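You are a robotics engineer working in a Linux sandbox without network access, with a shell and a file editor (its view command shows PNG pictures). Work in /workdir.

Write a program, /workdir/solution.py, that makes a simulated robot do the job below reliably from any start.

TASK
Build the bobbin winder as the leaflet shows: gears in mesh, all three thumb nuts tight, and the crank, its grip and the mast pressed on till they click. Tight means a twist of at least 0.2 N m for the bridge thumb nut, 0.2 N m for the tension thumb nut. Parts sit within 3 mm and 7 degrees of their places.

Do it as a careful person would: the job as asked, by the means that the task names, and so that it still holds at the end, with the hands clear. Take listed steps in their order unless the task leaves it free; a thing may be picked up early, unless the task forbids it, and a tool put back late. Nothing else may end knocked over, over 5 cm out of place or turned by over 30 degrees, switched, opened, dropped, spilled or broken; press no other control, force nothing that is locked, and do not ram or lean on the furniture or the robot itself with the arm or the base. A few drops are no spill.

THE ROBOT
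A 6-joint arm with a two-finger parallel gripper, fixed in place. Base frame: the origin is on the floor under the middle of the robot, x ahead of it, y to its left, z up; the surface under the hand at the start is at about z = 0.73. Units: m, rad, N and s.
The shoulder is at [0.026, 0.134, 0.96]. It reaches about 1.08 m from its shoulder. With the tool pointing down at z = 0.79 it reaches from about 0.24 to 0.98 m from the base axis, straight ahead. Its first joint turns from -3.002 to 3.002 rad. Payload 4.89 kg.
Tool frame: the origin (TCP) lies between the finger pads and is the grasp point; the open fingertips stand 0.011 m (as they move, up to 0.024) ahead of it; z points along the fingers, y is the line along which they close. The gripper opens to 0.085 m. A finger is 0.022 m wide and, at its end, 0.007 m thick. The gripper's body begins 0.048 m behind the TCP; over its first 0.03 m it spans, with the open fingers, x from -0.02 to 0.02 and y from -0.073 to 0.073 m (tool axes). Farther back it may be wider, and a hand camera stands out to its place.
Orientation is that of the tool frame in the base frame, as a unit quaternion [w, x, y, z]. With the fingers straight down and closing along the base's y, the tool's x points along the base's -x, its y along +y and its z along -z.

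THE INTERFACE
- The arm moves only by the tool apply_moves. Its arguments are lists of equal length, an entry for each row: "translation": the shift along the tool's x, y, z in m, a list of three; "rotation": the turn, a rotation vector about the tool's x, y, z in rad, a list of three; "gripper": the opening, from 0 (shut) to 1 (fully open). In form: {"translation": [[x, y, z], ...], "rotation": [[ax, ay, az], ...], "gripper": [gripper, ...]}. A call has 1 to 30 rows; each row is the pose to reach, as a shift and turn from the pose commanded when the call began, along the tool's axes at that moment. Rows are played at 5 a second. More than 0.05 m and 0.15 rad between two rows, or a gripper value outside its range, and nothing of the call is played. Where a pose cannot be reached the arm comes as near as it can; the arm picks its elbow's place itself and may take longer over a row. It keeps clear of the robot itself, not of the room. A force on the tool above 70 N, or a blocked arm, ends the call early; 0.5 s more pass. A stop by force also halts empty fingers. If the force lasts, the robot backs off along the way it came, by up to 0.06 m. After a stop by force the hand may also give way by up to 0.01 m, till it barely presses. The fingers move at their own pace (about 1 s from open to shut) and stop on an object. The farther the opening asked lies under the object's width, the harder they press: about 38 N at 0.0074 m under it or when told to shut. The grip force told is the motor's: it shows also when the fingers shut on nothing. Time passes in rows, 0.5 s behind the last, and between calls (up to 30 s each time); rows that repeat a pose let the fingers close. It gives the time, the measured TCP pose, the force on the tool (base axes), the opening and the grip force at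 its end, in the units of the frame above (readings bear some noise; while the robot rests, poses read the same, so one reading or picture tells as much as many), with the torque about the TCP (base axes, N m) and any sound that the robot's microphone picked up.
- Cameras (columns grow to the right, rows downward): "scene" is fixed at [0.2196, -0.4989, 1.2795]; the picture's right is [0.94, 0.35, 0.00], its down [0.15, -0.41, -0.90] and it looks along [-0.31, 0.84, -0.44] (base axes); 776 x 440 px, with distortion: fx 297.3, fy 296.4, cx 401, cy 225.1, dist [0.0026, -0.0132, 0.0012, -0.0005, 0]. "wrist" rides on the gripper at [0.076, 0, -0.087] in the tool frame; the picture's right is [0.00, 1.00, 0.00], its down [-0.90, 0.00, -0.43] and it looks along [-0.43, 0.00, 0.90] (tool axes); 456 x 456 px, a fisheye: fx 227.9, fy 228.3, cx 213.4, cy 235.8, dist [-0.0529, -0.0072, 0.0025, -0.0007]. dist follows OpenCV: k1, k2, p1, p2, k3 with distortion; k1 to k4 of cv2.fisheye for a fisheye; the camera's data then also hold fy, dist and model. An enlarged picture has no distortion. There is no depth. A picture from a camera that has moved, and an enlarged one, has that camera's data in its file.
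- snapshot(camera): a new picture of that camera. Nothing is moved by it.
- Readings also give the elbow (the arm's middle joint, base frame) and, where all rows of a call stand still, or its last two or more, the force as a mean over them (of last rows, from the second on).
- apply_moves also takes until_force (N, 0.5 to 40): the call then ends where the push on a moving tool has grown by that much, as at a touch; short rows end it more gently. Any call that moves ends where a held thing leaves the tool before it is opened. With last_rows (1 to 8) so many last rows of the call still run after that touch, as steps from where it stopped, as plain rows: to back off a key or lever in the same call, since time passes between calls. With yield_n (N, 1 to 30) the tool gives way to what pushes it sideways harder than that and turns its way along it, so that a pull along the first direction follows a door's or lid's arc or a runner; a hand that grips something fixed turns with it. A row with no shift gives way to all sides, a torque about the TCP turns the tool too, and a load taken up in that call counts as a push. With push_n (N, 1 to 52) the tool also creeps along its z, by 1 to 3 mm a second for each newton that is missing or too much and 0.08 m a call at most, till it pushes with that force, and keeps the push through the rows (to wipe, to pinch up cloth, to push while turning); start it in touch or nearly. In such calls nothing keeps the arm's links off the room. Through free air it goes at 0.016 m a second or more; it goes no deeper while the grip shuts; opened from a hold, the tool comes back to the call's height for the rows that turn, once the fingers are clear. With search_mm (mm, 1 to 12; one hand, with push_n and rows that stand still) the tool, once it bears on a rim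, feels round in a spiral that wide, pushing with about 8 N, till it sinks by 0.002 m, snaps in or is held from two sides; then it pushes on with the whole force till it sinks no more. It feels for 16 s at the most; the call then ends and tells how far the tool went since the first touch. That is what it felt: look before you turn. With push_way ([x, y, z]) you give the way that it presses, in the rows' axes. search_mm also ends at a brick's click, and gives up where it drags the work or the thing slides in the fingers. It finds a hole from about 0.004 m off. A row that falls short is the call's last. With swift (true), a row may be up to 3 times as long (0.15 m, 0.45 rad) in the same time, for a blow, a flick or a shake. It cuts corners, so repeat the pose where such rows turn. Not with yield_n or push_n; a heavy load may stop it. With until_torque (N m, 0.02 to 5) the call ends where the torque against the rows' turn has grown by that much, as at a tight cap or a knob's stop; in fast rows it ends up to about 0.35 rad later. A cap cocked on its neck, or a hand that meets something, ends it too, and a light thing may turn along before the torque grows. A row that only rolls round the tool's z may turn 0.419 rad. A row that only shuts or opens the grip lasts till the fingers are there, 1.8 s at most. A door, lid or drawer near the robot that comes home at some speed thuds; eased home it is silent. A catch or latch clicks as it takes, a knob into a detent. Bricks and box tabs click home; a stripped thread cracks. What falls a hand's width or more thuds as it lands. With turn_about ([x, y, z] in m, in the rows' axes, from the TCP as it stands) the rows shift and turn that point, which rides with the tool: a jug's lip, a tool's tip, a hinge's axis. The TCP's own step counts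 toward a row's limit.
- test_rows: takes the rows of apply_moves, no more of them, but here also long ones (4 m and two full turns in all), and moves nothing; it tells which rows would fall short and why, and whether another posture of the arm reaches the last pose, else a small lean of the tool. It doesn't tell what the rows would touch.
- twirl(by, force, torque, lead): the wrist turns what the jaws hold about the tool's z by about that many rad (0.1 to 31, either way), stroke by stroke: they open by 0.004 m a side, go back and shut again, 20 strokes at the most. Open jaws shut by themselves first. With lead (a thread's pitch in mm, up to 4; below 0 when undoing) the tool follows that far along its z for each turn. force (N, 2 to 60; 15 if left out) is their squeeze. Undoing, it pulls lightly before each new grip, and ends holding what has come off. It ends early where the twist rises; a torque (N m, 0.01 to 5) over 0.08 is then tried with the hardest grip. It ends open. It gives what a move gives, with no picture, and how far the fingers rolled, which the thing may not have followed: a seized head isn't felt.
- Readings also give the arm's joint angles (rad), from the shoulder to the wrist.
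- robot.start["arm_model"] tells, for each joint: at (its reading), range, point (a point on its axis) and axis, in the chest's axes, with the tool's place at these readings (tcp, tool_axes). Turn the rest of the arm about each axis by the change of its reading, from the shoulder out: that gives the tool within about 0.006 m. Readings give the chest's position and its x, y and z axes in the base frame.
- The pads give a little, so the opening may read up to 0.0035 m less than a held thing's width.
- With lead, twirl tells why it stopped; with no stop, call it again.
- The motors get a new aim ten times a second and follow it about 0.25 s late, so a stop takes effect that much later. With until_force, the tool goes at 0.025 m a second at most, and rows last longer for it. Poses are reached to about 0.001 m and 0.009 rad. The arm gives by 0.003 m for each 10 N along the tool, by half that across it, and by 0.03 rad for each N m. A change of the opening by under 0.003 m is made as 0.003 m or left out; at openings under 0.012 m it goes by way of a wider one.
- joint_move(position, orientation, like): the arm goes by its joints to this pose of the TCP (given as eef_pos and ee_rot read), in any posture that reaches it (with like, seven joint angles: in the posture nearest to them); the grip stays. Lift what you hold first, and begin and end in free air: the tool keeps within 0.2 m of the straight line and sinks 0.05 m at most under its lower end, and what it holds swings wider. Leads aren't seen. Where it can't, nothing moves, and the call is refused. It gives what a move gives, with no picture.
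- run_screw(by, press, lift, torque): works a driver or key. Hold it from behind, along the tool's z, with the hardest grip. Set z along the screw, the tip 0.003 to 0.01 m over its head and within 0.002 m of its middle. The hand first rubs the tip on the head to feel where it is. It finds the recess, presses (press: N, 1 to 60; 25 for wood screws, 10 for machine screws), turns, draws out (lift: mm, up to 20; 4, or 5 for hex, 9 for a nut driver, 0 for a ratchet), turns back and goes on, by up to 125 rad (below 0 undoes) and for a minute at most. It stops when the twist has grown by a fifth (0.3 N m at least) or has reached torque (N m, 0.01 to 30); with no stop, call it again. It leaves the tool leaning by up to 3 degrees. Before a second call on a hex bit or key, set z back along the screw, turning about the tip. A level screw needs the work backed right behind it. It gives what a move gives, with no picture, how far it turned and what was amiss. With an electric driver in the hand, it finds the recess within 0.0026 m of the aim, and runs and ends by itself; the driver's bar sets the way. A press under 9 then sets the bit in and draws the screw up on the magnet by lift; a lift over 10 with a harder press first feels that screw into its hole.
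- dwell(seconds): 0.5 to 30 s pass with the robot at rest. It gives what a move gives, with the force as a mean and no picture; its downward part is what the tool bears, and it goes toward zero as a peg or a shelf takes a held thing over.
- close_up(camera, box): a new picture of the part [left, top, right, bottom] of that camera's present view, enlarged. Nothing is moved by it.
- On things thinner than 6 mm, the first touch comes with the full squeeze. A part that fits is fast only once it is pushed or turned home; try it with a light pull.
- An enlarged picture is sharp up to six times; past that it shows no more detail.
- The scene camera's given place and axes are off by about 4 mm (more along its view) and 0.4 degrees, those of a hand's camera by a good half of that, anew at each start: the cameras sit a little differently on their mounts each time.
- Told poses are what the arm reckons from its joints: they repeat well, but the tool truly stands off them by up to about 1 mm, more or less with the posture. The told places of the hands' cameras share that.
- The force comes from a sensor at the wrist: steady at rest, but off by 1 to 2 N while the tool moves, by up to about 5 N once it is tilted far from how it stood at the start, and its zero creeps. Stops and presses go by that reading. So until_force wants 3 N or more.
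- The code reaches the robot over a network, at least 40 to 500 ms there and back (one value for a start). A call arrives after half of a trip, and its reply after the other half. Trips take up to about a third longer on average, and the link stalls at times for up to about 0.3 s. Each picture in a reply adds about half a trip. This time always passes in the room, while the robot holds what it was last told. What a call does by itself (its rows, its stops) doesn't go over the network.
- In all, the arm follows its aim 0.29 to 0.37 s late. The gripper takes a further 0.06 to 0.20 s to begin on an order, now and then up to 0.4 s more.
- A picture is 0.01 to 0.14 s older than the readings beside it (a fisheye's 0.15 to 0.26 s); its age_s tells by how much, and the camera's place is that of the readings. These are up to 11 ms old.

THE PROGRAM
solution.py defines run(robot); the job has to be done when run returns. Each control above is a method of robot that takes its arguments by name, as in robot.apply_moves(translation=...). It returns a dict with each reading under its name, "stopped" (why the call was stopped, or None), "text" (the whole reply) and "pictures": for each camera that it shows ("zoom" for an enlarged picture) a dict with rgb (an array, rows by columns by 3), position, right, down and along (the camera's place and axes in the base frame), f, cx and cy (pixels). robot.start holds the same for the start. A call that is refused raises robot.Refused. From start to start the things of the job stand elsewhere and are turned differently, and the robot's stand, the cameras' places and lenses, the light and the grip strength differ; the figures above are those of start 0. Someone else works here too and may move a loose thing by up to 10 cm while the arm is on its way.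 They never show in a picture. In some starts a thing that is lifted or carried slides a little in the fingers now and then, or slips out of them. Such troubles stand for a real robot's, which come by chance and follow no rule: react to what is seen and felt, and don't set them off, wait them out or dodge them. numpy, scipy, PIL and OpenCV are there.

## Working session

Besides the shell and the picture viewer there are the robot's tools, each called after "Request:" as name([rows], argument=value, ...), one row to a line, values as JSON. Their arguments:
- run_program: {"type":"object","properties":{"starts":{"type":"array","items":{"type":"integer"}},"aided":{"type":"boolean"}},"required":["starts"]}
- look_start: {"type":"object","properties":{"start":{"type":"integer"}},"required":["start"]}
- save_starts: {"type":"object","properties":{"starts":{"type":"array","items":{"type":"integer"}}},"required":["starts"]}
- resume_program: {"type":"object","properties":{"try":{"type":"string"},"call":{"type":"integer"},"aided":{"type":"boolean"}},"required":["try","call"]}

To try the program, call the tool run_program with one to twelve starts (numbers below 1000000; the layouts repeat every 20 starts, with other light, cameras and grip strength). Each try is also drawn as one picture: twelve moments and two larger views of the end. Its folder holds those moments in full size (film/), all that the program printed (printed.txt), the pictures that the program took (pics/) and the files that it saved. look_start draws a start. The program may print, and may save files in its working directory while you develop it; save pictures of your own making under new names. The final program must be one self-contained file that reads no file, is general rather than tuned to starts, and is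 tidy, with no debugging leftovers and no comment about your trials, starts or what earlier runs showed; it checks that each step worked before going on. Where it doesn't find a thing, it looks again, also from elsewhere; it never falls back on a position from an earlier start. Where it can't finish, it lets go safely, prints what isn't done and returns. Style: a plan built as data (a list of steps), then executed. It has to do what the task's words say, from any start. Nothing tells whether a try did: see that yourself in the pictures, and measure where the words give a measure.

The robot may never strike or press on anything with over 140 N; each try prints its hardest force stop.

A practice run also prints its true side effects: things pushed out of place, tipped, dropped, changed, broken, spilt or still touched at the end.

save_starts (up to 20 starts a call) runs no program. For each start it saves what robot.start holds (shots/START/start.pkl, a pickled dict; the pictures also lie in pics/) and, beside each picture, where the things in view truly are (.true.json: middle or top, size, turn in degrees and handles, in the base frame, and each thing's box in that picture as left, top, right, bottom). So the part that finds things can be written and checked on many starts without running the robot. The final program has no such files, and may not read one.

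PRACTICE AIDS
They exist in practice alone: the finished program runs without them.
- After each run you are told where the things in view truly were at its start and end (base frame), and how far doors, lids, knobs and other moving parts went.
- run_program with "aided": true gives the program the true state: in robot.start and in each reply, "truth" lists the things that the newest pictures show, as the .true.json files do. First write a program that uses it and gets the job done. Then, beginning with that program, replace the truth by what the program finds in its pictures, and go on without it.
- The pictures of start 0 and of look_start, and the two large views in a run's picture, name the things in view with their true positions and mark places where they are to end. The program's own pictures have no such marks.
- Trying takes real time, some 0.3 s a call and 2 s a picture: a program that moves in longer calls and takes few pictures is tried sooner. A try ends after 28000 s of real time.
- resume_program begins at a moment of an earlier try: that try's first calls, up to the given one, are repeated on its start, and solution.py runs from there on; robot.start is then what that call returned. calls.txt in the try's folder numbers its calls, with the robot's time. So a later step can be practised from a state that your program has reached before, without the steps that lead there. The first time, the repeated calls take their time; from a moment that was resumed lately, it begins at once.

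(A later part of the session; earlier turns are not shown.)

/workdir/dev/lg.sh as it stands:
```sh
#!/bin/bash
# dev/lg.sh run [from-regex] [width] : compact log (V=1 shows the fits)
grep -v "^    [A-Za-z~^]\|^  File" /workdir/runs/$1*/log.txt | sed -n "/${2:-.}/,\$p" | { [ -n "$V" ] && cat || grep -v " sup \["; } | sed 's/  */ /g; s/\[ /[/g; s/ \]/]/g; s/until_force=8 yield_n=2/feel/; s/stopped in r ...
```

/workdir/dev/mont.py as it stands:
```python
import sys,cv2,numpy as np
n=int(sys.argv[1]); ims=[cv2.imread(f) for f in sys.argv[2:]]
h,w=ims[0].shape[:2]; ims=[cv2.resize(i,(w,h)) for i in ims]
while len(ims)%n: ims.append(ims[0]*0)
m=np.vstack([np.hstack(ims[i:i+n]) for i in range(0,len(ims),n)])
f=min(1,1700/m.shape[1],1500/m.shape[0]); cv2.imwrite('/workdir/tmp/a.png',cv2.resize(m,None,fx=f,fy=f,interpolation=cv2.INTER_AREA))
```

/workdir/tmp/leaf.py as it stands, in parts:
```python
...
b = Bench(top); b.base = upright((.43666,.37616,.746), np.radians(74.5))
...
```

```bash
cd /workdir && dev/lg.sh 020; echo ------; dev/lg.sh 017_start3 'bobbin'; sed -n 268,292p dev/build.py
```

```text
== crank #172 t=634.5 real 0
 host [70.38 0.31 0.71] yaw -70.2 tilt 0.0
 grasp [542.98 102.8 737.23] yaw 90.2 tilt 1.8 sc 0.53 cost 0.65 gap 34 pitch 0 roll 1.65 [4. 0. 27.59]
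 measured True [543.08 102.08 737.] yaw 90.3 tilt 0.0 sc 0.67
 #180 t 650.7 z 765.0 gap 24.0 gf 43.9 F [0. 0.6 0.7] Tz 0.0 
 held [3.81 -0.44 27.73] tilt 0.3 yaw 179.6 sc 0.72
 held [4.25 -0.26 27.54] tilt 2.5 yaw 179.9 sc 0.80
 #186 feel t 662.5 z 816.4 gap 24.0 gf 43.8 F [0.3 0. 0.7] Tz 0.01 STOP: touch 
 left 2.00 side [1.35 -0.06]
 #187 t 663.9 z 816.4 gap 34.6 gf 0.0 F [-0.2 0.6 0.3] Tz 0.0 
 height 1.24 yaw 19.8
 #191 t 668.8 z 857.0 gap 0.0 gf 31.5 F [-0.4 0.6 0.2] Tz -0.02 
 #193 until_force=4 t 673.2 z 825.1 gap 0.0 gf 34.0 F [-0.1 0.2 1.2] Tz 0.0 STOP: touch 
 #194 push_n=50 t 676.0 z 823.4 gap 0.0 gf 33.6 F [-7. -6.4 48.4] Tz 0.0 heard: snap
 #196 t 680.0 z 838.0 gap 44.5 gf 0.1 F [0.1 0.5 0.] Tz -0.03 
 height -0.43 yaw 19.8
== crank grip #197 t=680.0 real 49
 host [70. -0.06 40.71] yaw 19.8 tilt 0.0
 grasp [696.86 154.81 744.99] yaw 9.0 tilt 91.8 sc 0.51 cost 5.00 gap 27 pitch 60 roll 0.66 [-9.72 0. 27.7]
 measured True [696.61 154.41 747.9] yaw 107.3 tilt 90.4 sc 0.47
 #205 t 699.7 z 767.0 gap 21.8 gf 43.6 F [-0.1 0.7 2.1] Tz -0.07 
 held [-9.03 -0.27 27.67] tilt 59.7 yaw -1.6 sc 0.71
 set down
 #209 until_force=4 t 710.5 z 759.2 gap 21.8 gf 43.6 F [-0.4 -1.2 2.] Tz 0.09 STOP: touch 
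 #210 t 712.1 z 759.2 gap 32.3 gf 0.1 F [-0.5 -1.4 1.9] Tz 0.1 
 grasp [666.56 147.31 737.] yaw -90.0 tilt 0.0 sc 0.45 cost 0.12 gap 32 pitch 0 roll 1.29 [0. 0. 34.7]
 measured True [666.44 147.29 737.] yaw -90.0 tilt 0.0 sc 0.54
 #217 t 725.1 z 772.0 gap 20.5 gf 42.5 F [-0.4 0.4 0.4] Tz 0.0 
 held [0.95 -0.22 34.89] tilt 0.1 yaw -14.7 sc 0.65
 held [0.9 -0.19 34.89] tilt 0.2 yaw -14.5 sc 0.71
 #223 feel t 737.5 z 835.6 gap 20.5 gf 42.1 F [-3.2 0.7 7.7] Tz 0.0 
 left 0.00 side [0.33 -0.12]
 #224 t 739.6 z 835.7 gap 31.7 gf 0.1 F [-0.4 0.6 0.2] Tz 0.0 
 height 1.60 yaw 166.1
 #228 t 744.5 z 868.2 gap 0.0 gf 35.0 F [-0.2 0.5 0.] Tz -0.03 
 #230 until_force=4 t 748.9 z 851.9 gap 0.0 gf 35.6 F [-0.2 0.3 1.3] Tz 0.0 STOP: touch 
 #231 push_n=50 t 751.7 z 849.8 gap 0.0 gf 34.2 F [-5.9 -5.5 50.3] Tz -0.02 heard: snap
 #232 t 753.3 z 850.7 gap 0.0 gf 35.3 F [2.1 1.9 5.9] Tz 0.02 
 #233 t 755.8 z 850.8 gap 42.2 gf 0.0 F [-0.4 0.2 0.4] Tz 0.0 
 height -0.58 yaw 166.3
end real 130
------
stock bridge 0.86; cone holder 0.93; thread cone 0.80; thread mast 0.71; middle gear 0.90; large gear 0.72; spindle gear 0.80; tension disc 0.83; bobbin 0.88; tension disc 0.81; crank 0.53^11; felt 0.66; black 
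== spindle gear #43 t=53.3 real 64
 grasp [654.42 171.63 737.] yaw 18.4 tilt 0.1 sc 0.80 cost 0.14 gap 24 pitch 0 roll -0.33 [0. 0. 35.46]
 grasp [654.59 171.96 737.] yaw 18.3 tilt 0.1 sc 0.80 cost 0.14 gap 24 pitch 0 roll -0.33 [0. 0. 35.46]
 #49 t 83.3 z 771.8 gap 13.4 gf 31.7 F [0. -0.5 0.4] Tz 0.01 
 #55 feel t 95.3 z 782.0 gap 13.4 gf 32.3 F [0.2 0.1 0.7] Tz 0.02 STOP: touch 
 left 0.51 side [-0.22 -0.28]
 #56 t 96.9 z 782.0 gap 23.7 gf 0.1 F [-0.1 0.1 0.2] Tz 0.01 
== large gear #58 t=98.8 real 97
 grasp [705.06 237.61 737.] yaw 7.3 tilt 0.1 sc 0.72 cost 0.07 gap 31 pitch 0 roll -0.68 [0. 0. 36.76]
 grasp [705.03 237.85 737.] yaw 7.2 tilt 0.1 sc 0.72 cost 0.06 gap 31 pitch 0 roll -0.68 [0. 0. 36.76]
 #64 t 113.2 z 773.7 gap 19.2 gf 34.1 F [-0.3 -0.3 0.6] Tz 0.02 
 #70 feel t 123.7 z 809.0 gap 19.2 gf 33.5 F [0.1 -0.3 0.2] Tz -0.01 STOP: touch 
 left 26.00 side [-0.29 -0.85]
 #71 t 125.1 z 809.0 gap 30.4 gf 0.1 F [-0.1 0. 0.6] Tz -0.01 
== middle gear #73 t=126.9 real 128
 grasp [606.63 214.12 737.] yaw 8.3 tilt 0.0 sc 0.90 cost 0.07 gap 25 pitch 0 roll -0.40 [0. 0. 36.45]
 grasp [606.69 214.42 737.] yaw 8.3 tilt 0.0 sc 0.90 cost 0.07 gap 25 pitch 0 roll -0.41 [0. 0. 36.45]
 #79 t 139.2 z 772.9 gap 14.7 gf 31.7 F [0.1 0.4 0.7] Tz 0.0 
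 #85 feel t 151.4 z 782.8 gap 14.7 gf 31.6 F [0.2 -0.1 1.7] Tz 0.01 STOP: touch 
 left 0.37 side [-0.2 -0.25]
 #86 t 153.0 z 782.8 gap 25.0 gf 0.1 F [0.4 0.1 0.4] Tz 0.01 
== left spacer #88 t=154.7 real 149
 grasp [557.95 174.45 737.] yaw -0.7 tilt 0.0 sc 0.59 cost 0.55 gap 26 pitch 0 roll -1.65 [0. 0. 27.92]
 grasp [557.77 174.68 737.] yaw -0.7 tilt 0.0 sc 0.59 cost 0.52 gap 26 pitch 0 roll -1.65 [0. 0. 27.92]
 #94 t 167.1 z 764.5 gap 16.0 gf 27.5 F [-0.1 -0.5 1.2] Tz 0.01 
 #100 feel t 180.7 z 778.1 gap 16.0 gf 27.5 F [0.1 -0.2 0.1] Tz 0.02 
 #101 feel t 182.6 z 773.4 gap 16.0 gf 28.0 F [0.2 -0.5 1.5] Tz 0.02 STOP: touch 
 left -0.01 side [0.14 -0.15]
 #102 t 184.0 z 773.4 gap 25.9 gf 0.1 F [0.1 -0.3 0.8] Tz 0.01 
== right spacer #104 t=185.7 real 171
 grasp [599.79 137.25 737.] yaw 1.8 tilt 0.0 sc 0.58 cost 0.45 gap 26 pitch 0 roll -1.05 [0. 0. 27.92]
 grasp [599.84 137.49 737.] yaw 1.8 tilt 0.0 sc 0.58 cost 0.45 gap 26 pitch 0 roll -0.79 [0. 0. 27.92]
 #110 t 197.9 z 764.9 gap 16.0 gf 31.7 F [-0.1 -0.1 0.9] Tz 0.0 
 #116 feel t 212.2 z 777.7 gap 16.0 gf 31.9 F [0. -0.1 -0.1] Tz 0.01 
 #117 feel t 214.2 z 773.8 gap 16.0 gf 31.3 F [0.3 0.3 0.9] Tz 0.02 STOP: touch 
 left -0.03 side [-0.31 0.3]
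 #118 t 215.8 z 773.8 gap 25.9 gf 0.0 F [0. 0.5 0.7] Tz 0.01 
== bridge #120 t=217.4 real 194
 grasp [549.27 248.94 744.98] yaw 48.3 tilt 0.5 sc 0.86 cost 1.21 gap 44 pitch 0 roll -2.53 [0. 0. 21.81]
 grasp [549.43 249.78 744.96] yaw 48.3 tilt 0.5 sc 0.86 cost 1.15 gap 44 pitch 0 roll -2.53 [0. 0. 21.81]
 #126 t 232.2 z 766.5 gap 33.9 gf 43.1 F [-0.2 0.1 2.5] Tz -0.06 
 #132 feel t 246.6 z 787.6 gap 33.9 gf 42.5 F [0.1 -0.5 2.7] Tz 0.02 
 #133 feel t 248.0 z 787.3 gap 33.9 gf 42.7 F [0. 0.2 0.3] Tz -0.02 STOP: touch 
 left 5.29 side [0.51 -0.39]
 #134 t 249.4 z 787.3 gap 44.2 gf 0.0 F [0.2 0.6 0.9] Tz 0.0 
== left thumb nut #136 t=251.0 real 218
 grasp [602.22 66.32 737.] yaw 2.5 tilt 0.1 sc 0.55 cost 0.31 gap 36 pitch 0 roll -0.92 [0. 0. 29.47]
 grasp [602.57 66.84 737.] yaw -4.0 tilt 0.1 sc 0.55 cost 0.29 gap 36 pitch 0 roll -0.92 [0. 0. 29.47]
 #142 t 263.5 z 766.5 gap 25.3 gf 38.6 F [-0.3 0. 0.8] Tz -0.01 
 #148 feel t 274.4 z 800.2 gap 25.3 gf 37.8 F [0.4 0.3 0.8] Tz 0.0 STOP: touch 
 left 4.79 side [0.53 -0.76]
 #149 twirl  t 339.3 z 798.8 gap 38.1 gf 0.1 F [-0.2 0.2 0.4] Tz -0.02 fingers rolled: 17.279|strokes: 7
 left 3.39 side [0.63 -0.86]
 #150 twirl  t 403.9 z 798.1 gap 38.1 gf 0.0 F [-0.3 0.3 0.1] Tz 0.01 fingers rolled: 15.708|strokes: 6
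 left 2.69 side [1.33 -0.36]
 #151 twirl  t 440.2 z 798.5 gap 38.1 gf 0.0 F [-0.1 0.1 0.6] Tz 0.01 STOP: TWIST fingers rolled: 4.869|strokes: 4
 left 3.09 side [1.03 -1.06]
 #152 t 441.4 z 798.5 gap 35.2 gf 0.2 F [-0.3 0.1 0.2] Tz -0.01 
== right thumb nut #154 t=443.0 real 457
 grasp [112.44 555.37 737.] yaw 5.8 tilt 0.1 sc 0.54 cost 0.26 gap 36 pitch 0 roll -0.45 [0. 0. 29.47]
 grasp [113.2 555.89 737.] yaw 1.9 tilt 0.1 sc 0.54 cost 0.25 gap 36 pitch 0 roll -0.45 [0. 0. 29.47]
 #160 t 455.5 z 766.1 gap 25.6 gf 35.0 F [-0.2 0.3 0.4] Tz -0.01 
 #166 feel t 465.4 z 801.0 gap 25.6 gf 33.7 F [-0.1 0.1 0.6] Tz -0.02 STOP: touch 
 left 6.05 side [0.12 -0.54]
 #167 twirl  t 531.9 z 799.1 gap 38.1 gf 0.1 F [-0.4 0.4 0.3] Tz -0.02 fingers rolled: 17.802|strokes: 7
 left 4.15 side [-0.78 -0.64]
 #168 twirl  t 595.3 z 798.0 gap 38.1 gf 0.0 F [0. 0.4 0.5] Tz -0.01 fingers rolled: 15.708|strokes: 6
 left 3.05 side [-0.78 -0.44]
 #169 twirl  t 631.6 z 797.0 gap 38.4 gf 0.1 F [-0.2 0.2 0.1] Tz -0.02 STOP: TWIST fingers rolled: 4.52|strokes: 4
 left 2.05 side [-0.68 -0.24]
 #170 t 632.9 z 797.0 gap 35.2 gf 0.1 F [-0.2 0.4 0.1] Tz -0.03 
== crank #172 t=634.5 real 722
 grasp [539.81 101.8 735.43] yaw 90.5 tilt 10.6 sc 0.53 cost 2.56 gap 33 pitch 0 roll 1.63 [4. 0. 30.65]
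 grasp [541.9 102.34 734.62] yaw 90.3 tilt 3.1 sc 0.53 cost 1.27 gap 33 pitch 0 roll 1.65 [4. 0. 27.65]
 #180 t 650.0 z 763.1 gap 24.0 gf 35.3 F [-1. 0.8 0.7] Tz -0.02 
 #186 feel t 659.9 z 823.1 gap 24.0 gf 34.8 F [-0.3 0.5 0.3] Tz -0.01 STOP: touch 
 left 9.01 side [0.77 0.31]
 #187 push_n=48 t 663.7 z 802.2 gap 23.7 gf 42.8 F [-3.5 -6. 46.7] Tz -0.06 
 left -11.89 side [2.37 0.71]
 #188 t 666.2 z 802.3 gap 32.6 gf 0.1 F [-0.3 0.4 0.6] Tz 0.0 
== crank grip #190 t=668.0 real 762
 grasp [697.12 153.79 744.51] yaw -49.0 tilt 90.6 sc 0.51 cost 5.07 gap 27 pitch 60 roll 0.67 [-9.72 -0. 27.7]
 grasp [696.6 154.71 744.68] yaw -55.7 tilt 89.9 sc 0.51 cost 4.64 gap 32 pitch 60 roll 0.67 [-14.72 -0. 29.2]
 #198 t 687.4 z 765.5 gap 21.8 gf 37.7 F [-0.2 0.5 1.3] Tz -0.05 
 set down
 #202 until_force=4 t 699.0 z 764.9 gap 21.8 gf 37.5 F [-0.1 -1.4 3.1] Tz 0.05 STOP: touch 
 #203 t 700.4 z 764.8 gap 32.3 gf 0.1 F [-0.2 -1.6 2.8] Tz 0.05 
 grasp [666.55 147.21 737.] yaw -90.0 tilt 0.0 sc 0.45 cost 0.11 gap 32 pitch 0 roll 0.76 [0. 0. 34.7]
 grasp [666.66 147.33 737.] yaw 2.7 tilt 0.0 sc 0.45 cost 0.11 gap 32 pitch 0 roll 0.76 [0. 0. 34.7]
 #210 t 715.4 z 771.4 gap 21.1 gf 34.0 F [-0.2 0.4 1.1] Tz 0.01 
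 #216 feel t 727.1 z 832.9 gap 21.1 gf 33.9 F [0.5 0.7 0.1] Tz -0.01 
 left -2.93 side [0.23 -0.67]
 #217 push_n=48 t 731.0 z 806.9 gap 20.5 gf 26.2 F [-4.5 -7.7 48.8] Tz 0.08 
 left -28.93 side [1.33 0.03]
 #218 t 733.5 z 807.1 gap 32.3 gf 0.0 F [-0.1 0.7 0.] Tz -0.01 
== felt #220 t=735.4 real 827
 grasp [109.16 642.55 745.] yaw 4.3 tilt 0.1 sc 0.66 cost 0.19 gap 36 pitch 0 roll 0.81 [0. 0. 22.97]
 grasp [109.6 642.9 745.] yaw 4.3 tilt 0.1 sc 0.66 cost 0.20 gap 36 pitch 0 roll 0.81 [0. 0. 22.97]
 #226 t 748.0 z 767.8 gap 25.9 gf 43.1 F [0. 0.6 0.8] Tz 0.0 
 #232 feel t 762.1 z 789.5 gap 25.9 gf 42.7 F [0.1 0.5 0.3] Tz -0.01 
 #233 feel t 764.7 z 778.9 gap 25.9 gf 42.9 F [-1. -0.5 4.6] Tz 0.0 
 left 0.03 side [0.74 -0.49]
 #234 t 766.7 z 778.9 gap 36.5 gf 0.0 F [-0.1 0.4 0.7] Tz -0.01 
== lower disc #236 t=768.4 real 866
 grasp [160.03 591.62 745.] yaw 0.3 tilt 0.0 sc 0.83 cost 0.17 gap 38 pitch 0 roll 0.39 [0. 0. 22.83]
 grasp [160.72 591.92 745.] yaw 0.3 tilt 0.0 sc 0.83 cost 0.18 gap 38 pitch 0 roll 0.39 [0. 0. 22.83]
 #242 t 781.9 z 768.0 gap 27.5 gf 34.1 F [0. 0.6 0.2] Tz -0.01 
 #248 feel t 795.6 z 790.2 gap 27.5 gf 33.6 F [0.1 0.4 0.2] Tz -0.01 
 #249 feel t 798.0 z 782.9 gap 27.5 gf 34.7 F [-0.4 0.2 1.8] Tz 0.0 STOP: touch 
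 left 0.07 side [-0.07 -0.13]
 #250 t 799.6 z 782.8 gap 38.4 gf 0.1 F [-0.3 0.3 0.3] Tz -0.01 
== upper disc #252 t=801.2 real 900
 grasp [211.15 540.61 745.] yaw 3.6 tilt 0.0 sc 0.81 cost 0.32 gap 38 pitch 0 roll 0.51 [0. 0. 22.83]
 grasp [211.6 541.03 745.] yaw 3.6 tilt 0.0 sc 0.81 cost 0.30 gap 38 pitch 0 roll 0.51 [0. 0. 22.83]
 #258 t 813.1 z 767.9 gap 27.5 gf 38.6 F [0.1 0.3 1.] Tz -0.01 
 #264 feel t 827.0 z 790.0 gap 27.5 gf 38.6 F [-0.2 1.1 0.4] Tz -0.01 
 #265 feel t 828.8 z 787.6 gap 27.5 gf 38.5 F [-0.2 0.6 1.8] Tz 0.0 STOP: touch 
 left 0.99 side [0.3 -0.36]
 #266 t 830.2 z 787.6 gap 38.4 gf 0.0 F [-0.4 0.6 0.7] Tz 0.0 
== spring #268 t=831.8 real 931
 grasp [185.7 785.44 730.] yaw -5.5 tilt 0.1 sc 0.52 cost 1.90 gap 24 pitch 0 roll 1.11 [5. -0. 27.97]
 grasp [186.26 785.81 730.] yaw -5.6 tilt 0.1 sc 0.52 cost 1.88 gap 24 pitch 0 roll 1.11 [5. 0. 27.97]
 #274 t 851.0 z 758.2 gap 14.1 gf 32.2 F [0.3 0.4 0.5] Tz -0.01 
 #280 feel t 866.2 z 796.9 gap 14.1 gf 31.5 F [-0.1 0.6 2.1] Tz -0.01 
 #281 feel t 867.6 z 796.9 gap 14.1 gf 32.2 F [0. 0.6 1.1] Tz -0.01 STOP: touch 
 left 1.05 side [0.7 -0.23]
 #282 t 869.0 z 796.9 gap 24.0 gf 0.1 F [0.1 0.1 0.6] Tz -0.02 
== tension thumb nut #284 t=870.7 real 975
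 grasp [172.26 729.62 737.] yaw 2.8 tilt 0.0 sc 0.51 cost 0.47 gap 36 pitch 0 roll 1.12 [0. 0. 29.47]
 grasp [172.75 730.02 737.] yaw 2.8 tilt 0.0 sc 0.51 cost 0.47 gap 36 pitch 0 roll 1.12 [0. 0. 29.47]
 #290 t 885.0 z 766.2 gap 25.9 gf 42.8 F [0.1 0. 0.3] Tz -0.02 
 #296 feel t 896.4 z 819.2 gap 25.9 gf 42.4 F [0.3 0.6 0.7] Tz -0.02 STOP: touch 
 left 7.06 side [-0.01 -0.65]
 #297 twirl  t 963.5 z 817.2 gap 38.7 gf 0.1 F [-0.1 0.1 0.2] Tz -0.03 fingers rolled: 19.373|strokes: 7
 left 5.06 side [0.09 -0.55]
 #298 twirl  t 1027.2 z 815.8 gap 38.7 gf 0.1 F [-0.2 0.4 -0.1] Tz -0.01 fingers rolled: 15.708|strokes: 6
 left 3.66 side [0.09 -0.15]
 #299 twirl  t 1052.9 z 815.6 gap 39.0 gf 0.0 F [-0.2 0.8 0.2] Tz -0.01 STOP: TWIST fingers rolled: 2.251|strokes: 3
 left 3.46 side [-0.21 -0.55]
 #300 t 1054.1 z 815.6 gap 36.5 gf 0.1 F [0.1 0.5 0.4] Tz -0.01 
== cone holder #302 t=1055.7 real 1329
 grasp [195.6 651.09 737.] yaw -5.2 tilt 0.0 sc 0.93 cost 0.03 gap 38 pitch 0 roll -1.42 [0. 0. 39.33]
 grasp [196.09 651.37 737.] yaw -6.9 tilt 0.0 sc 0.93 cost 0.04 gap 38 pitch 0 roll -0.90 [0. 0. 39.33]
 #308 t 1070.1 z 776.4 gap 26.9 gf 34.4 F [0.1 0.4 0.6] Tz 0.0 
 #314 feel t 1084.2 z 788.2 gap 25.9 gf 25.3 F [-0.1 0.3 0.9] Tz 0.0 STOP: touch 
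 left 2.78 side [-0.56 0.18]
 #315 t 1085.8 z 788.2 gap 38.4 gf 0.1 F [-0.2 0.6 0.6] Tz 0.01 
== thread cone #317 t=1087.6 real 1369
 grasp [325.36 752.3 730.] yaw -1.0 tilt 0.2 sc 0.80 cost 0.07 gap 49 pitch 0 roll -0.80 [0. 0. 72.26]
 grasp [325.6 752.18 730.] yaw -1.1 tilt 0.0 sc 0.80 cost 0.03 gap 49 pitch 0 roll -0.80 [0. 0. 72.26]
 #325 t 1104.6 z 801.7 gap 37.1 gf 25.9 F [-0.4 0.4 0.5] Tz 0.01 
 #328 t 1108.0 z 892.0 gap 30.4 gf 0.1 F [0.1 0.2 0.1] Tz -0.03 STOP: the held thing left the tool 
TROUBLE the arm was stopped on its way: the held thing left the tool; the commanded pose is now the measured one
== thread cone #329 t=1109.9 real 1385
stock thread mast 0.71; bobbin 0.88; thread cone 0.61^95 [3]
 grasp [450.57 681.95 757.95] yaw 34.4 tilt 95.1 sc 0.61 cost 3.43 gap 49 pitch 60 roll 0.03 [-45.23 -0. 43.26]
 grasp [451.98 681.02 759.45] yaw 28.4 tilt 97.4 sc 0.61 cost 4.45 gap 49 pitch 60 roll 0.09 [-45.23 0. 43.26]
 #347 t 1141.7 z 762.9 gap 38.7 gf 42.6 F [-0.3 1.1 1.8] Tz -0.1 
 set down
 #352 until_force=4 t 1156.7 z 791.9 gap 38.7 gf 42.5 F [-2.1 1. -3.2] Tz -0.11 STOP: touch 
 #353 t 1158.3 z 791.9 gap 48.6 gf 0.1 F [-2.2 0.9 -2.8] Tz -0.11 
 grasp [397.96 585.47 730.] yaw 120.0 tilt 0.0 sc 0.45 cost 0.02 gap 49 pitch 0 roll -1.11 [0. 0. 72.26]
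 grasp [397. 586.21 730.] yaw 121.1 tilt 0.1 sc 0.45 cost 0.03 gap 49 pitch 0 roll -1.11 [0. 0. 72.26]
 #360 t 1173.4 z 802.5 gap 38.1 gf 34.6 F [0.4 0.4 0.8] Tz 0.01 
 #366 feel t 1186.8 z 822.4 gap 38.1 gf 34.0 F [-0.7 0.6 4.3] Tz 0.0 
 left -1.47 side [0.23 0.47]
 #367 t 1188.8 z 822.5 gap 49.3 gf 0.0 F [-0.3 0.4 0.8] Tz 0.01 
== bobbin #369 t=1190.7 real 1454
 grasp [29.11 593.64 737.] yaw -5.0 tilt 0.0 sc 0.88 cost 2.08 gap 30 pitch 0 roll -1.13 [0. 0. 28.27]
 grasp [29.81 594.04 737.] yaw -5.0 tilt 0.0 sc 0.88 cost 2.09 gap 30 pitch 0 roll -1.13 [0. 0. 28.27]
 #377 t 1211.2 z 766.1 gap 20.5 gf 43.9 F [0. -0.1 2.9] Tz 0.01 
 #383 feel t 1223.0 z 806.3 gap 20.5 gf 43.9 F [0. 0.4 0.1] Tz 0.0 STOP: touch 
 left 8.80 side [0.11 0.3]
 #384 t 1224.5 z 806.5 gap 30.1 gf 0.0 F [0.1 0.2 0.5] Tz 0.0 
== thread mast #386 t=1226.2 real 1498
 grasp [298.57 673.49 737.] yaw -7.7 tilt 0.2 sc 0.71 cost 0.03 gap 22 pitch 0 roll -1.04 [0. 0. 132.49]
 grasp [298.96 673.5 737.] yaw -7.7 tilt 0.2 sc 0.71 cost 0.03 gap 22 pitch 0 roll -1.04 [0. 0. 132.49]
 #392 t 1239.0 z 869.7 gap 11.5 gf 33.4 F [-0.2 0.3 0.6] Tz 0.01 
 #398 feel t 1250.8 z 879.6 gap 11.5 gf 32.8 F [-0.2 0.4 1.7] Tz -0.02 STOP: touch 
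 left 0.80 side [0.94 -0.1]
 #399 push_n=48 t 1255.2 z 830.9 gap 5.1 gf 40.8 F [-12.5 -6.3 45.6] Tz -0.04 heard: snap
 left -47.90 side [1.04 -0.6]
 #400 t 1257.6 z 831.1 gap 22.1 gf 0.1 F [-0.1 0.5 1.] Tz -0.01 
end real 1552
                grasp.cost += crowding(self.clearances(approach(tool), grasp.gap, part))
                if kind.period > np.pi and grasp.cost < best.cost:
                    grasp.cost += min(3.0, self.best_placement(step, grasp, wrist_roll(tool))[0])
                best = min(best, grasp, key=lambda grasp: grasp.cost)
        if best.hold is None:
            raise Trouble(f'the fingers cannot get at the {kind.name}')
        return best

    def locate(self, part):
        """Looks at a loose part from above; gives that view, or None if the part is not there."""
        kind, arm = part.kind, self.arm
        self.stand_over(part.middle, 0.12 + 1.6 * part.radius, bearing(-arm.pose.R[:, 0]))
        top = arm.scan(part.middle, 0.025 + part.radius, 1)
        screens = self.screens(part)
        pose = slide_search(kind.shape, part.pose, top, (EX, EY), 0.005, screens)[1]
        pose = refine(kind.shape, pose, [top], LEANING if pose.tilt > LEVEL else STANDING, screens)
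        seen = [Part(kind, pose, likeness(kind, pose, [top], screens))]
        for toppled in (False, True):
            if max(other.score for other in seen) < SURE:
                seen += sightings(kind, top, self.bench.floor, toppled, 2, screens)
        best = max(seen, key=lambda other: other.score)
        if best.score < LIKELY:
            return None
        part.pose = oriented(kind, best.pose, [top], screens)
        return top
```

```bash
cd /workdir && ls tmp | head -100; ls runs/006_start0 runs/004_start0 runs/005_start0 | head -60
```

```text
a.png
b.png
ba.py
c.png
cal_011_start0.pkl
cal_011_start9.pkl
col.py
cr.py
d.png
dims.py
e.png
edg.py
fd.py
fd2.py
fd3.py
fd_0_0.png
fd_0_1.png
fd_10_0.png
fd_10_1.png
fd_11_0.png
fd_11_1.png
fd_12_0.png
fd_12_1.png
fd_13_0.png
fd_13_1.png
fd_14_0.png
fd_14_1.png
fd_15_0.png
fd_15_1.png
fd_16_0.png
fd_16_1.png
fd_17_0.png
fd_17_1.png
fd_18_0.png
fd_18_1.png
fd_1_0.png
fd_1_1.png
fd_2_0.png
fd_2_1.png
fd_3_0.png
fd_3_1.png
fd_4_0.png
fd_4_1.png
fd_5_0.png
fd_5_1.png
fd_6_0.png
fd_6_1.png
fd_7_0.png
fd_7_1.png
fd_8_0.png
fd_8_1.png
fd_9_0.png
fd_9_1.png
g.py
leaf.py
log.pkl
m.py
o1
o2
ov.py
ov_0.png
ov_1.png
ov_10.png
ov_11.png
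ov_12.png
ov_13.png
ov_14.png
ov_15.png
ov_16.png
ov_17.png
ov_18.png
ov_2.png
ov_3.png
ov_4.png
ov_5.png
ov_6.png
ov_7.png
ov_8.png
ov_9.png
rect.py
s.py
scenes0.png
scenes1.png
show.py
sl.py
st.py
tri.py
un.py
v.py
wb.py
wrists.png
runs/004_start0:
calls.txt
film
film.png
pics
printed.txt
solution.py

runs/005_start0:
calls.txt
film
film.png
pics
printed.txt
solution.py

runs/006_start0:
calls.txt
film
film.png
log.pkl
pics
printed.txt
solution.py
```

```bash
cd /workdir && cat tmp/leaf.py; ls runs/003_start0/pics runs/004_start0/pics runs/005_start0/pics | tr '\n' ' '; python3 -c "
import cv2,glob
for f in ['tmp/b.png','tmp/c.png','tmp/d.png','tmp/e.png']: print(f, cv2.imread(f).shape)"
```

```text
import runpy, json, glob, numpy as np, cv2, sys
G = runpy.run_path('/workdir/solution.py'); globals().update(G)
f = sorted(glob.glob('/workdir/runs/016_start2/pics/*wrist.png'))
print(f[:3])
f = f[1] if '000' in f[0] else f[0]
pic = json.load(open(f[:-3]+'json')); pic['rgb'] = cv2.imread(f)[..., ::-1]
view = View(pic, told_pose(pic)); yaw=np.pi/4
top = TopView([view], heading(yaw) * 0.636 + TRAY_Z * EZ, 0.7, 0.0025, yaw - np.pi / 2)
view = View(pic, told_pose(pic), white_balance(top)); print(white_balance(top)); top = TopView([view], heading(yaw) * 0.636 + TRAY_Z * EZ, 0.7, 0.0025, yaw - np.pi / 2)
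b = Bench(top); b.base = upright((.43666,.37616,.746), np.radians(74.5))
for s, p in b.furniture: print(s.blocks/MM, b.frame.local(p.p)/MM, np.degrees(p.yaw-b.frame.yaw))
stud = b.base.at((.126,0,0)); print('stud', b.frame.local(stud)/MM)
sh, wh = b.furniture[0]
for roll in np.arange(-2.8,2.9,0.4):
    tool = Posture(stud+0.028*EZ, -EZ).tool(roll)
    h = hand_balls(0.026); c = np.c_[tool.at(h[:,:3]), h[:,3]]
    pb = Posture(tool.p, tool.axis).balls
    d = sh.distance(wh.local(c[:,:3]))-c[:,3]
    print(round(roll,1), round(d.min()/MM,1), h[d.argmin()]/MM, (sh.distance(wh.local(pb[:,:3]))-pb[:,3])/MM)
cv2.imwrite('/workdir/tmp/a.png', cv2.resize(top.image[...,::-1].astype('u1'), None, fx=1.6, fy=1.6))
B = Builder.__new__(Builder); B.bench = b
for s in PLAN[:4]:
    b.mounted[s.name] = Part(s.kind, upright(np.array(s.place)*MM + [0,0,0.0007], s.yaw))
g = Grasp(Pose((0,0,0.02792), STRAIGHT_DOWN), 0.026, 0)
print(B.best_placement(PLAN[4], g, 0.3))
for a, tool in B.placements(PLAN[4], g.hold)[:12]:
    print(round(np.degrees(a)), reachable(tool), B.clearances(approach(tool, .02), .026)/MM)
runs/003_start0/pics: 000_scene.json 000_scene.png 000_wrist.json 000_wrist.png 002_wrist.json 002_wrist.png 003_zoom.json 003_zoom.png 004_scene.json 004_scene.png  runs/004_start0/pics: 000_scene.json 000_scene.png 000_wrist.json 000_wrist.png 002_wrist.json 002_wrist.png 003_zoom.json 003_zoom.png 004_zoom.json 004_zoom.png 005_zoom.json 005_zoom.png 006_zoom.json 006_zoom.png 007_zoom.json 007_zoom.png 008_zoom.json 008_zoom.png 009_zoom.json 009_zoom.png 010_zoom.json 010_zoom.png 011_zoom.json 011_zoom.png 012_zoom.json 012_zoom.png  runs/005_start0/pics: 000_scene.json 000_scene.png 000_wrist.json 000_wrist.png 002_wrist.json 002_wrist.png 003_zoom.json 003_zoom.png 004_zoom.json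 004_zoom.png 005_zoom.json 005_zoom.png 006_zoom.json 006_zoom.png 007_zoom.json 007_zoom.png 008_zoom.json 008_zoom.png 010_wrist.json 010_wrist.png 012_zoom.json 012_zoom.png 013_zoom.json 013_zoom.png 014_zoom.json 014_zoom.png 016_wrist.json 016_wrist.png 017_zoom.json 017_zoom.png 018_zoom.json 018_zoom.png 019_zoom.json 019_zoom.png 020_zoom.json 020_zoom.png 021_zoom.json 021_zoom.png 022_zoom.json 022_zoom.png tmp/b.png (560, 1680, 3)
tmp/c.png (760, 1900, 3)
tmp/d.png (760, 1900, 3)
tmp/e.png (760, 1520, 3)
```

```bash
cd /workdir && python3 dev/mont.py 3 runs/004_start0/pics/00[4-9]_zoom.png runs/004_start0/pics/01[0-2]_zoom.png && echo ok
```

```text
ok
```

View /workdir/tmp/a.png

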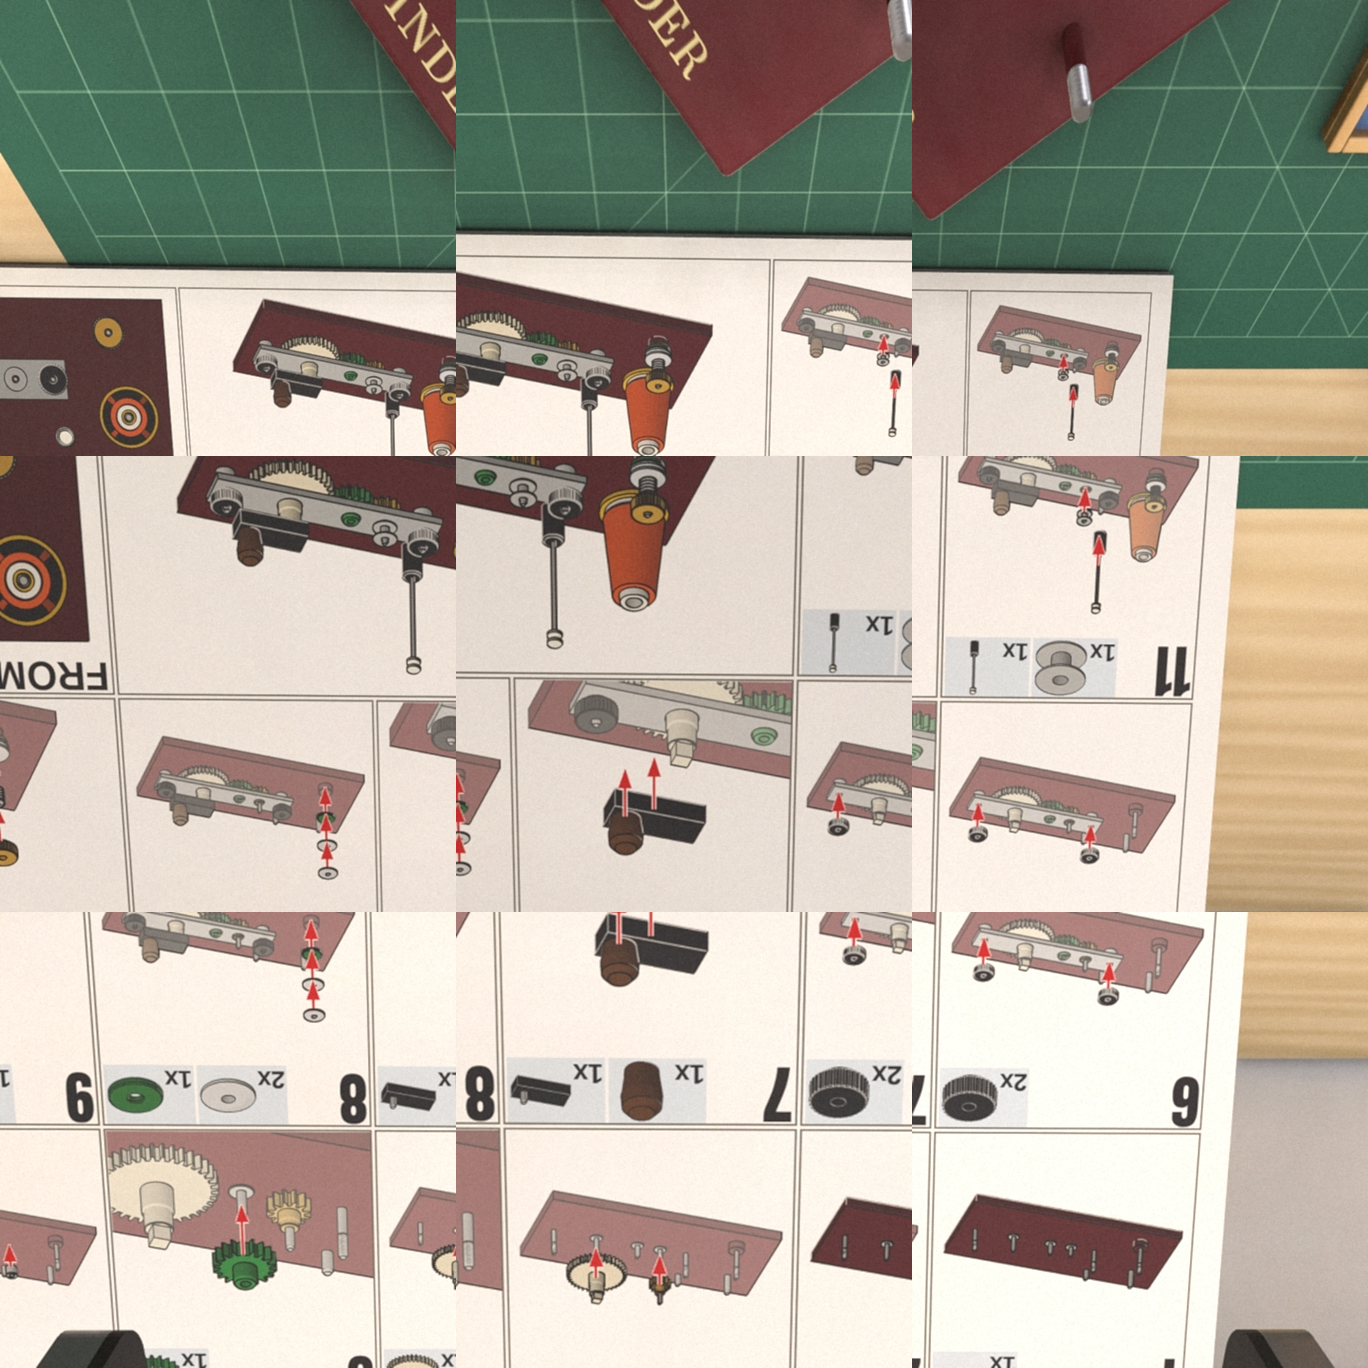

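```bash
cd /workdir && python3 -c "
import cv2, numpy as np
a=cv2.imread('runs/004_start0/pics/007_zoom.png'); b=cv2.imread('runs/004_start0/pics/008_zoom.png')
A=cv2.resize(a[0:160,296:456][::-1,::-1],None,fx=5,fy=5,interpolation=cv2.INTER_CUBIC)
B=cv2.resize(b[0:160,0:160][::-1,::-1],None,fx=5,fy=5,interpolation=cv2.INTER_CUBIC)
cv2.imwrite('tmp/a.png',np.hstack([A,B]))"; ls runs/017_start3/*.png | tail -30
```

```text
runs/017_start3/o124_thread_cone_inspect.png
runs/017_start3/o125_thread_cone_fit_held.png
runs/017_start3/o126_thread_cone_sight_mounted.png
runs/017_start3/o127_thread_cone_stock.png
runs/017_start3/o128_thread_cone_inspect.png
runs/017_start3/o129_thread_cone_inspect.png
runs/017_start3/o130_thread_cone_inspect.png
runs/017_start3/o131_thread_cone_fit_held.png
runs/017_start3/o132_thread_cone_inspect.png
runs/017_start3/o133_thread_cone_inspect.png
runs/017_start3/o134_thread_cone_inspect.png
runs/017_start3/o135_thread_cone_fit_held.png
runs/017_start3/o136_thread_cone_sight_base.png
runs/017_start3/o137_thread_cone_fit_held.png
runs/017_start3/o138_thread_cone_sight_mounted.png
runs/017_start3/o139_bobbin_sight_mounted.png
runs/017_start3/o140_bobbin_inspect.png
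runs/017_start3/o141_bobbin_inspect.png
runs/017_start3/o142_bobbin_inspect.png
runs/017_start3/o143_bobbin_fit_held.png
runs/017_start3/o144_bobbin_sight_base.png
runs/017_start3/o145_bobbin_fit_held.png
runs/017_start3/o146_bobbin_sight_mounted.png
runs/017_start3/o147_thread_mast_inspect.png
runs/017_start3/o148_thread_mast_inspect.png
runs/017_start3/o149_thread_mast_inspect.png
runs/017_start3/o150_thread_mast_fit_held.png
runs/017_start3/o151_thread_mast_sight_base.png
runs/017_start3/o152_thread_mast_fit_held.png
runs/017_start3/o153_thread_mast_sight_mounted.png
```

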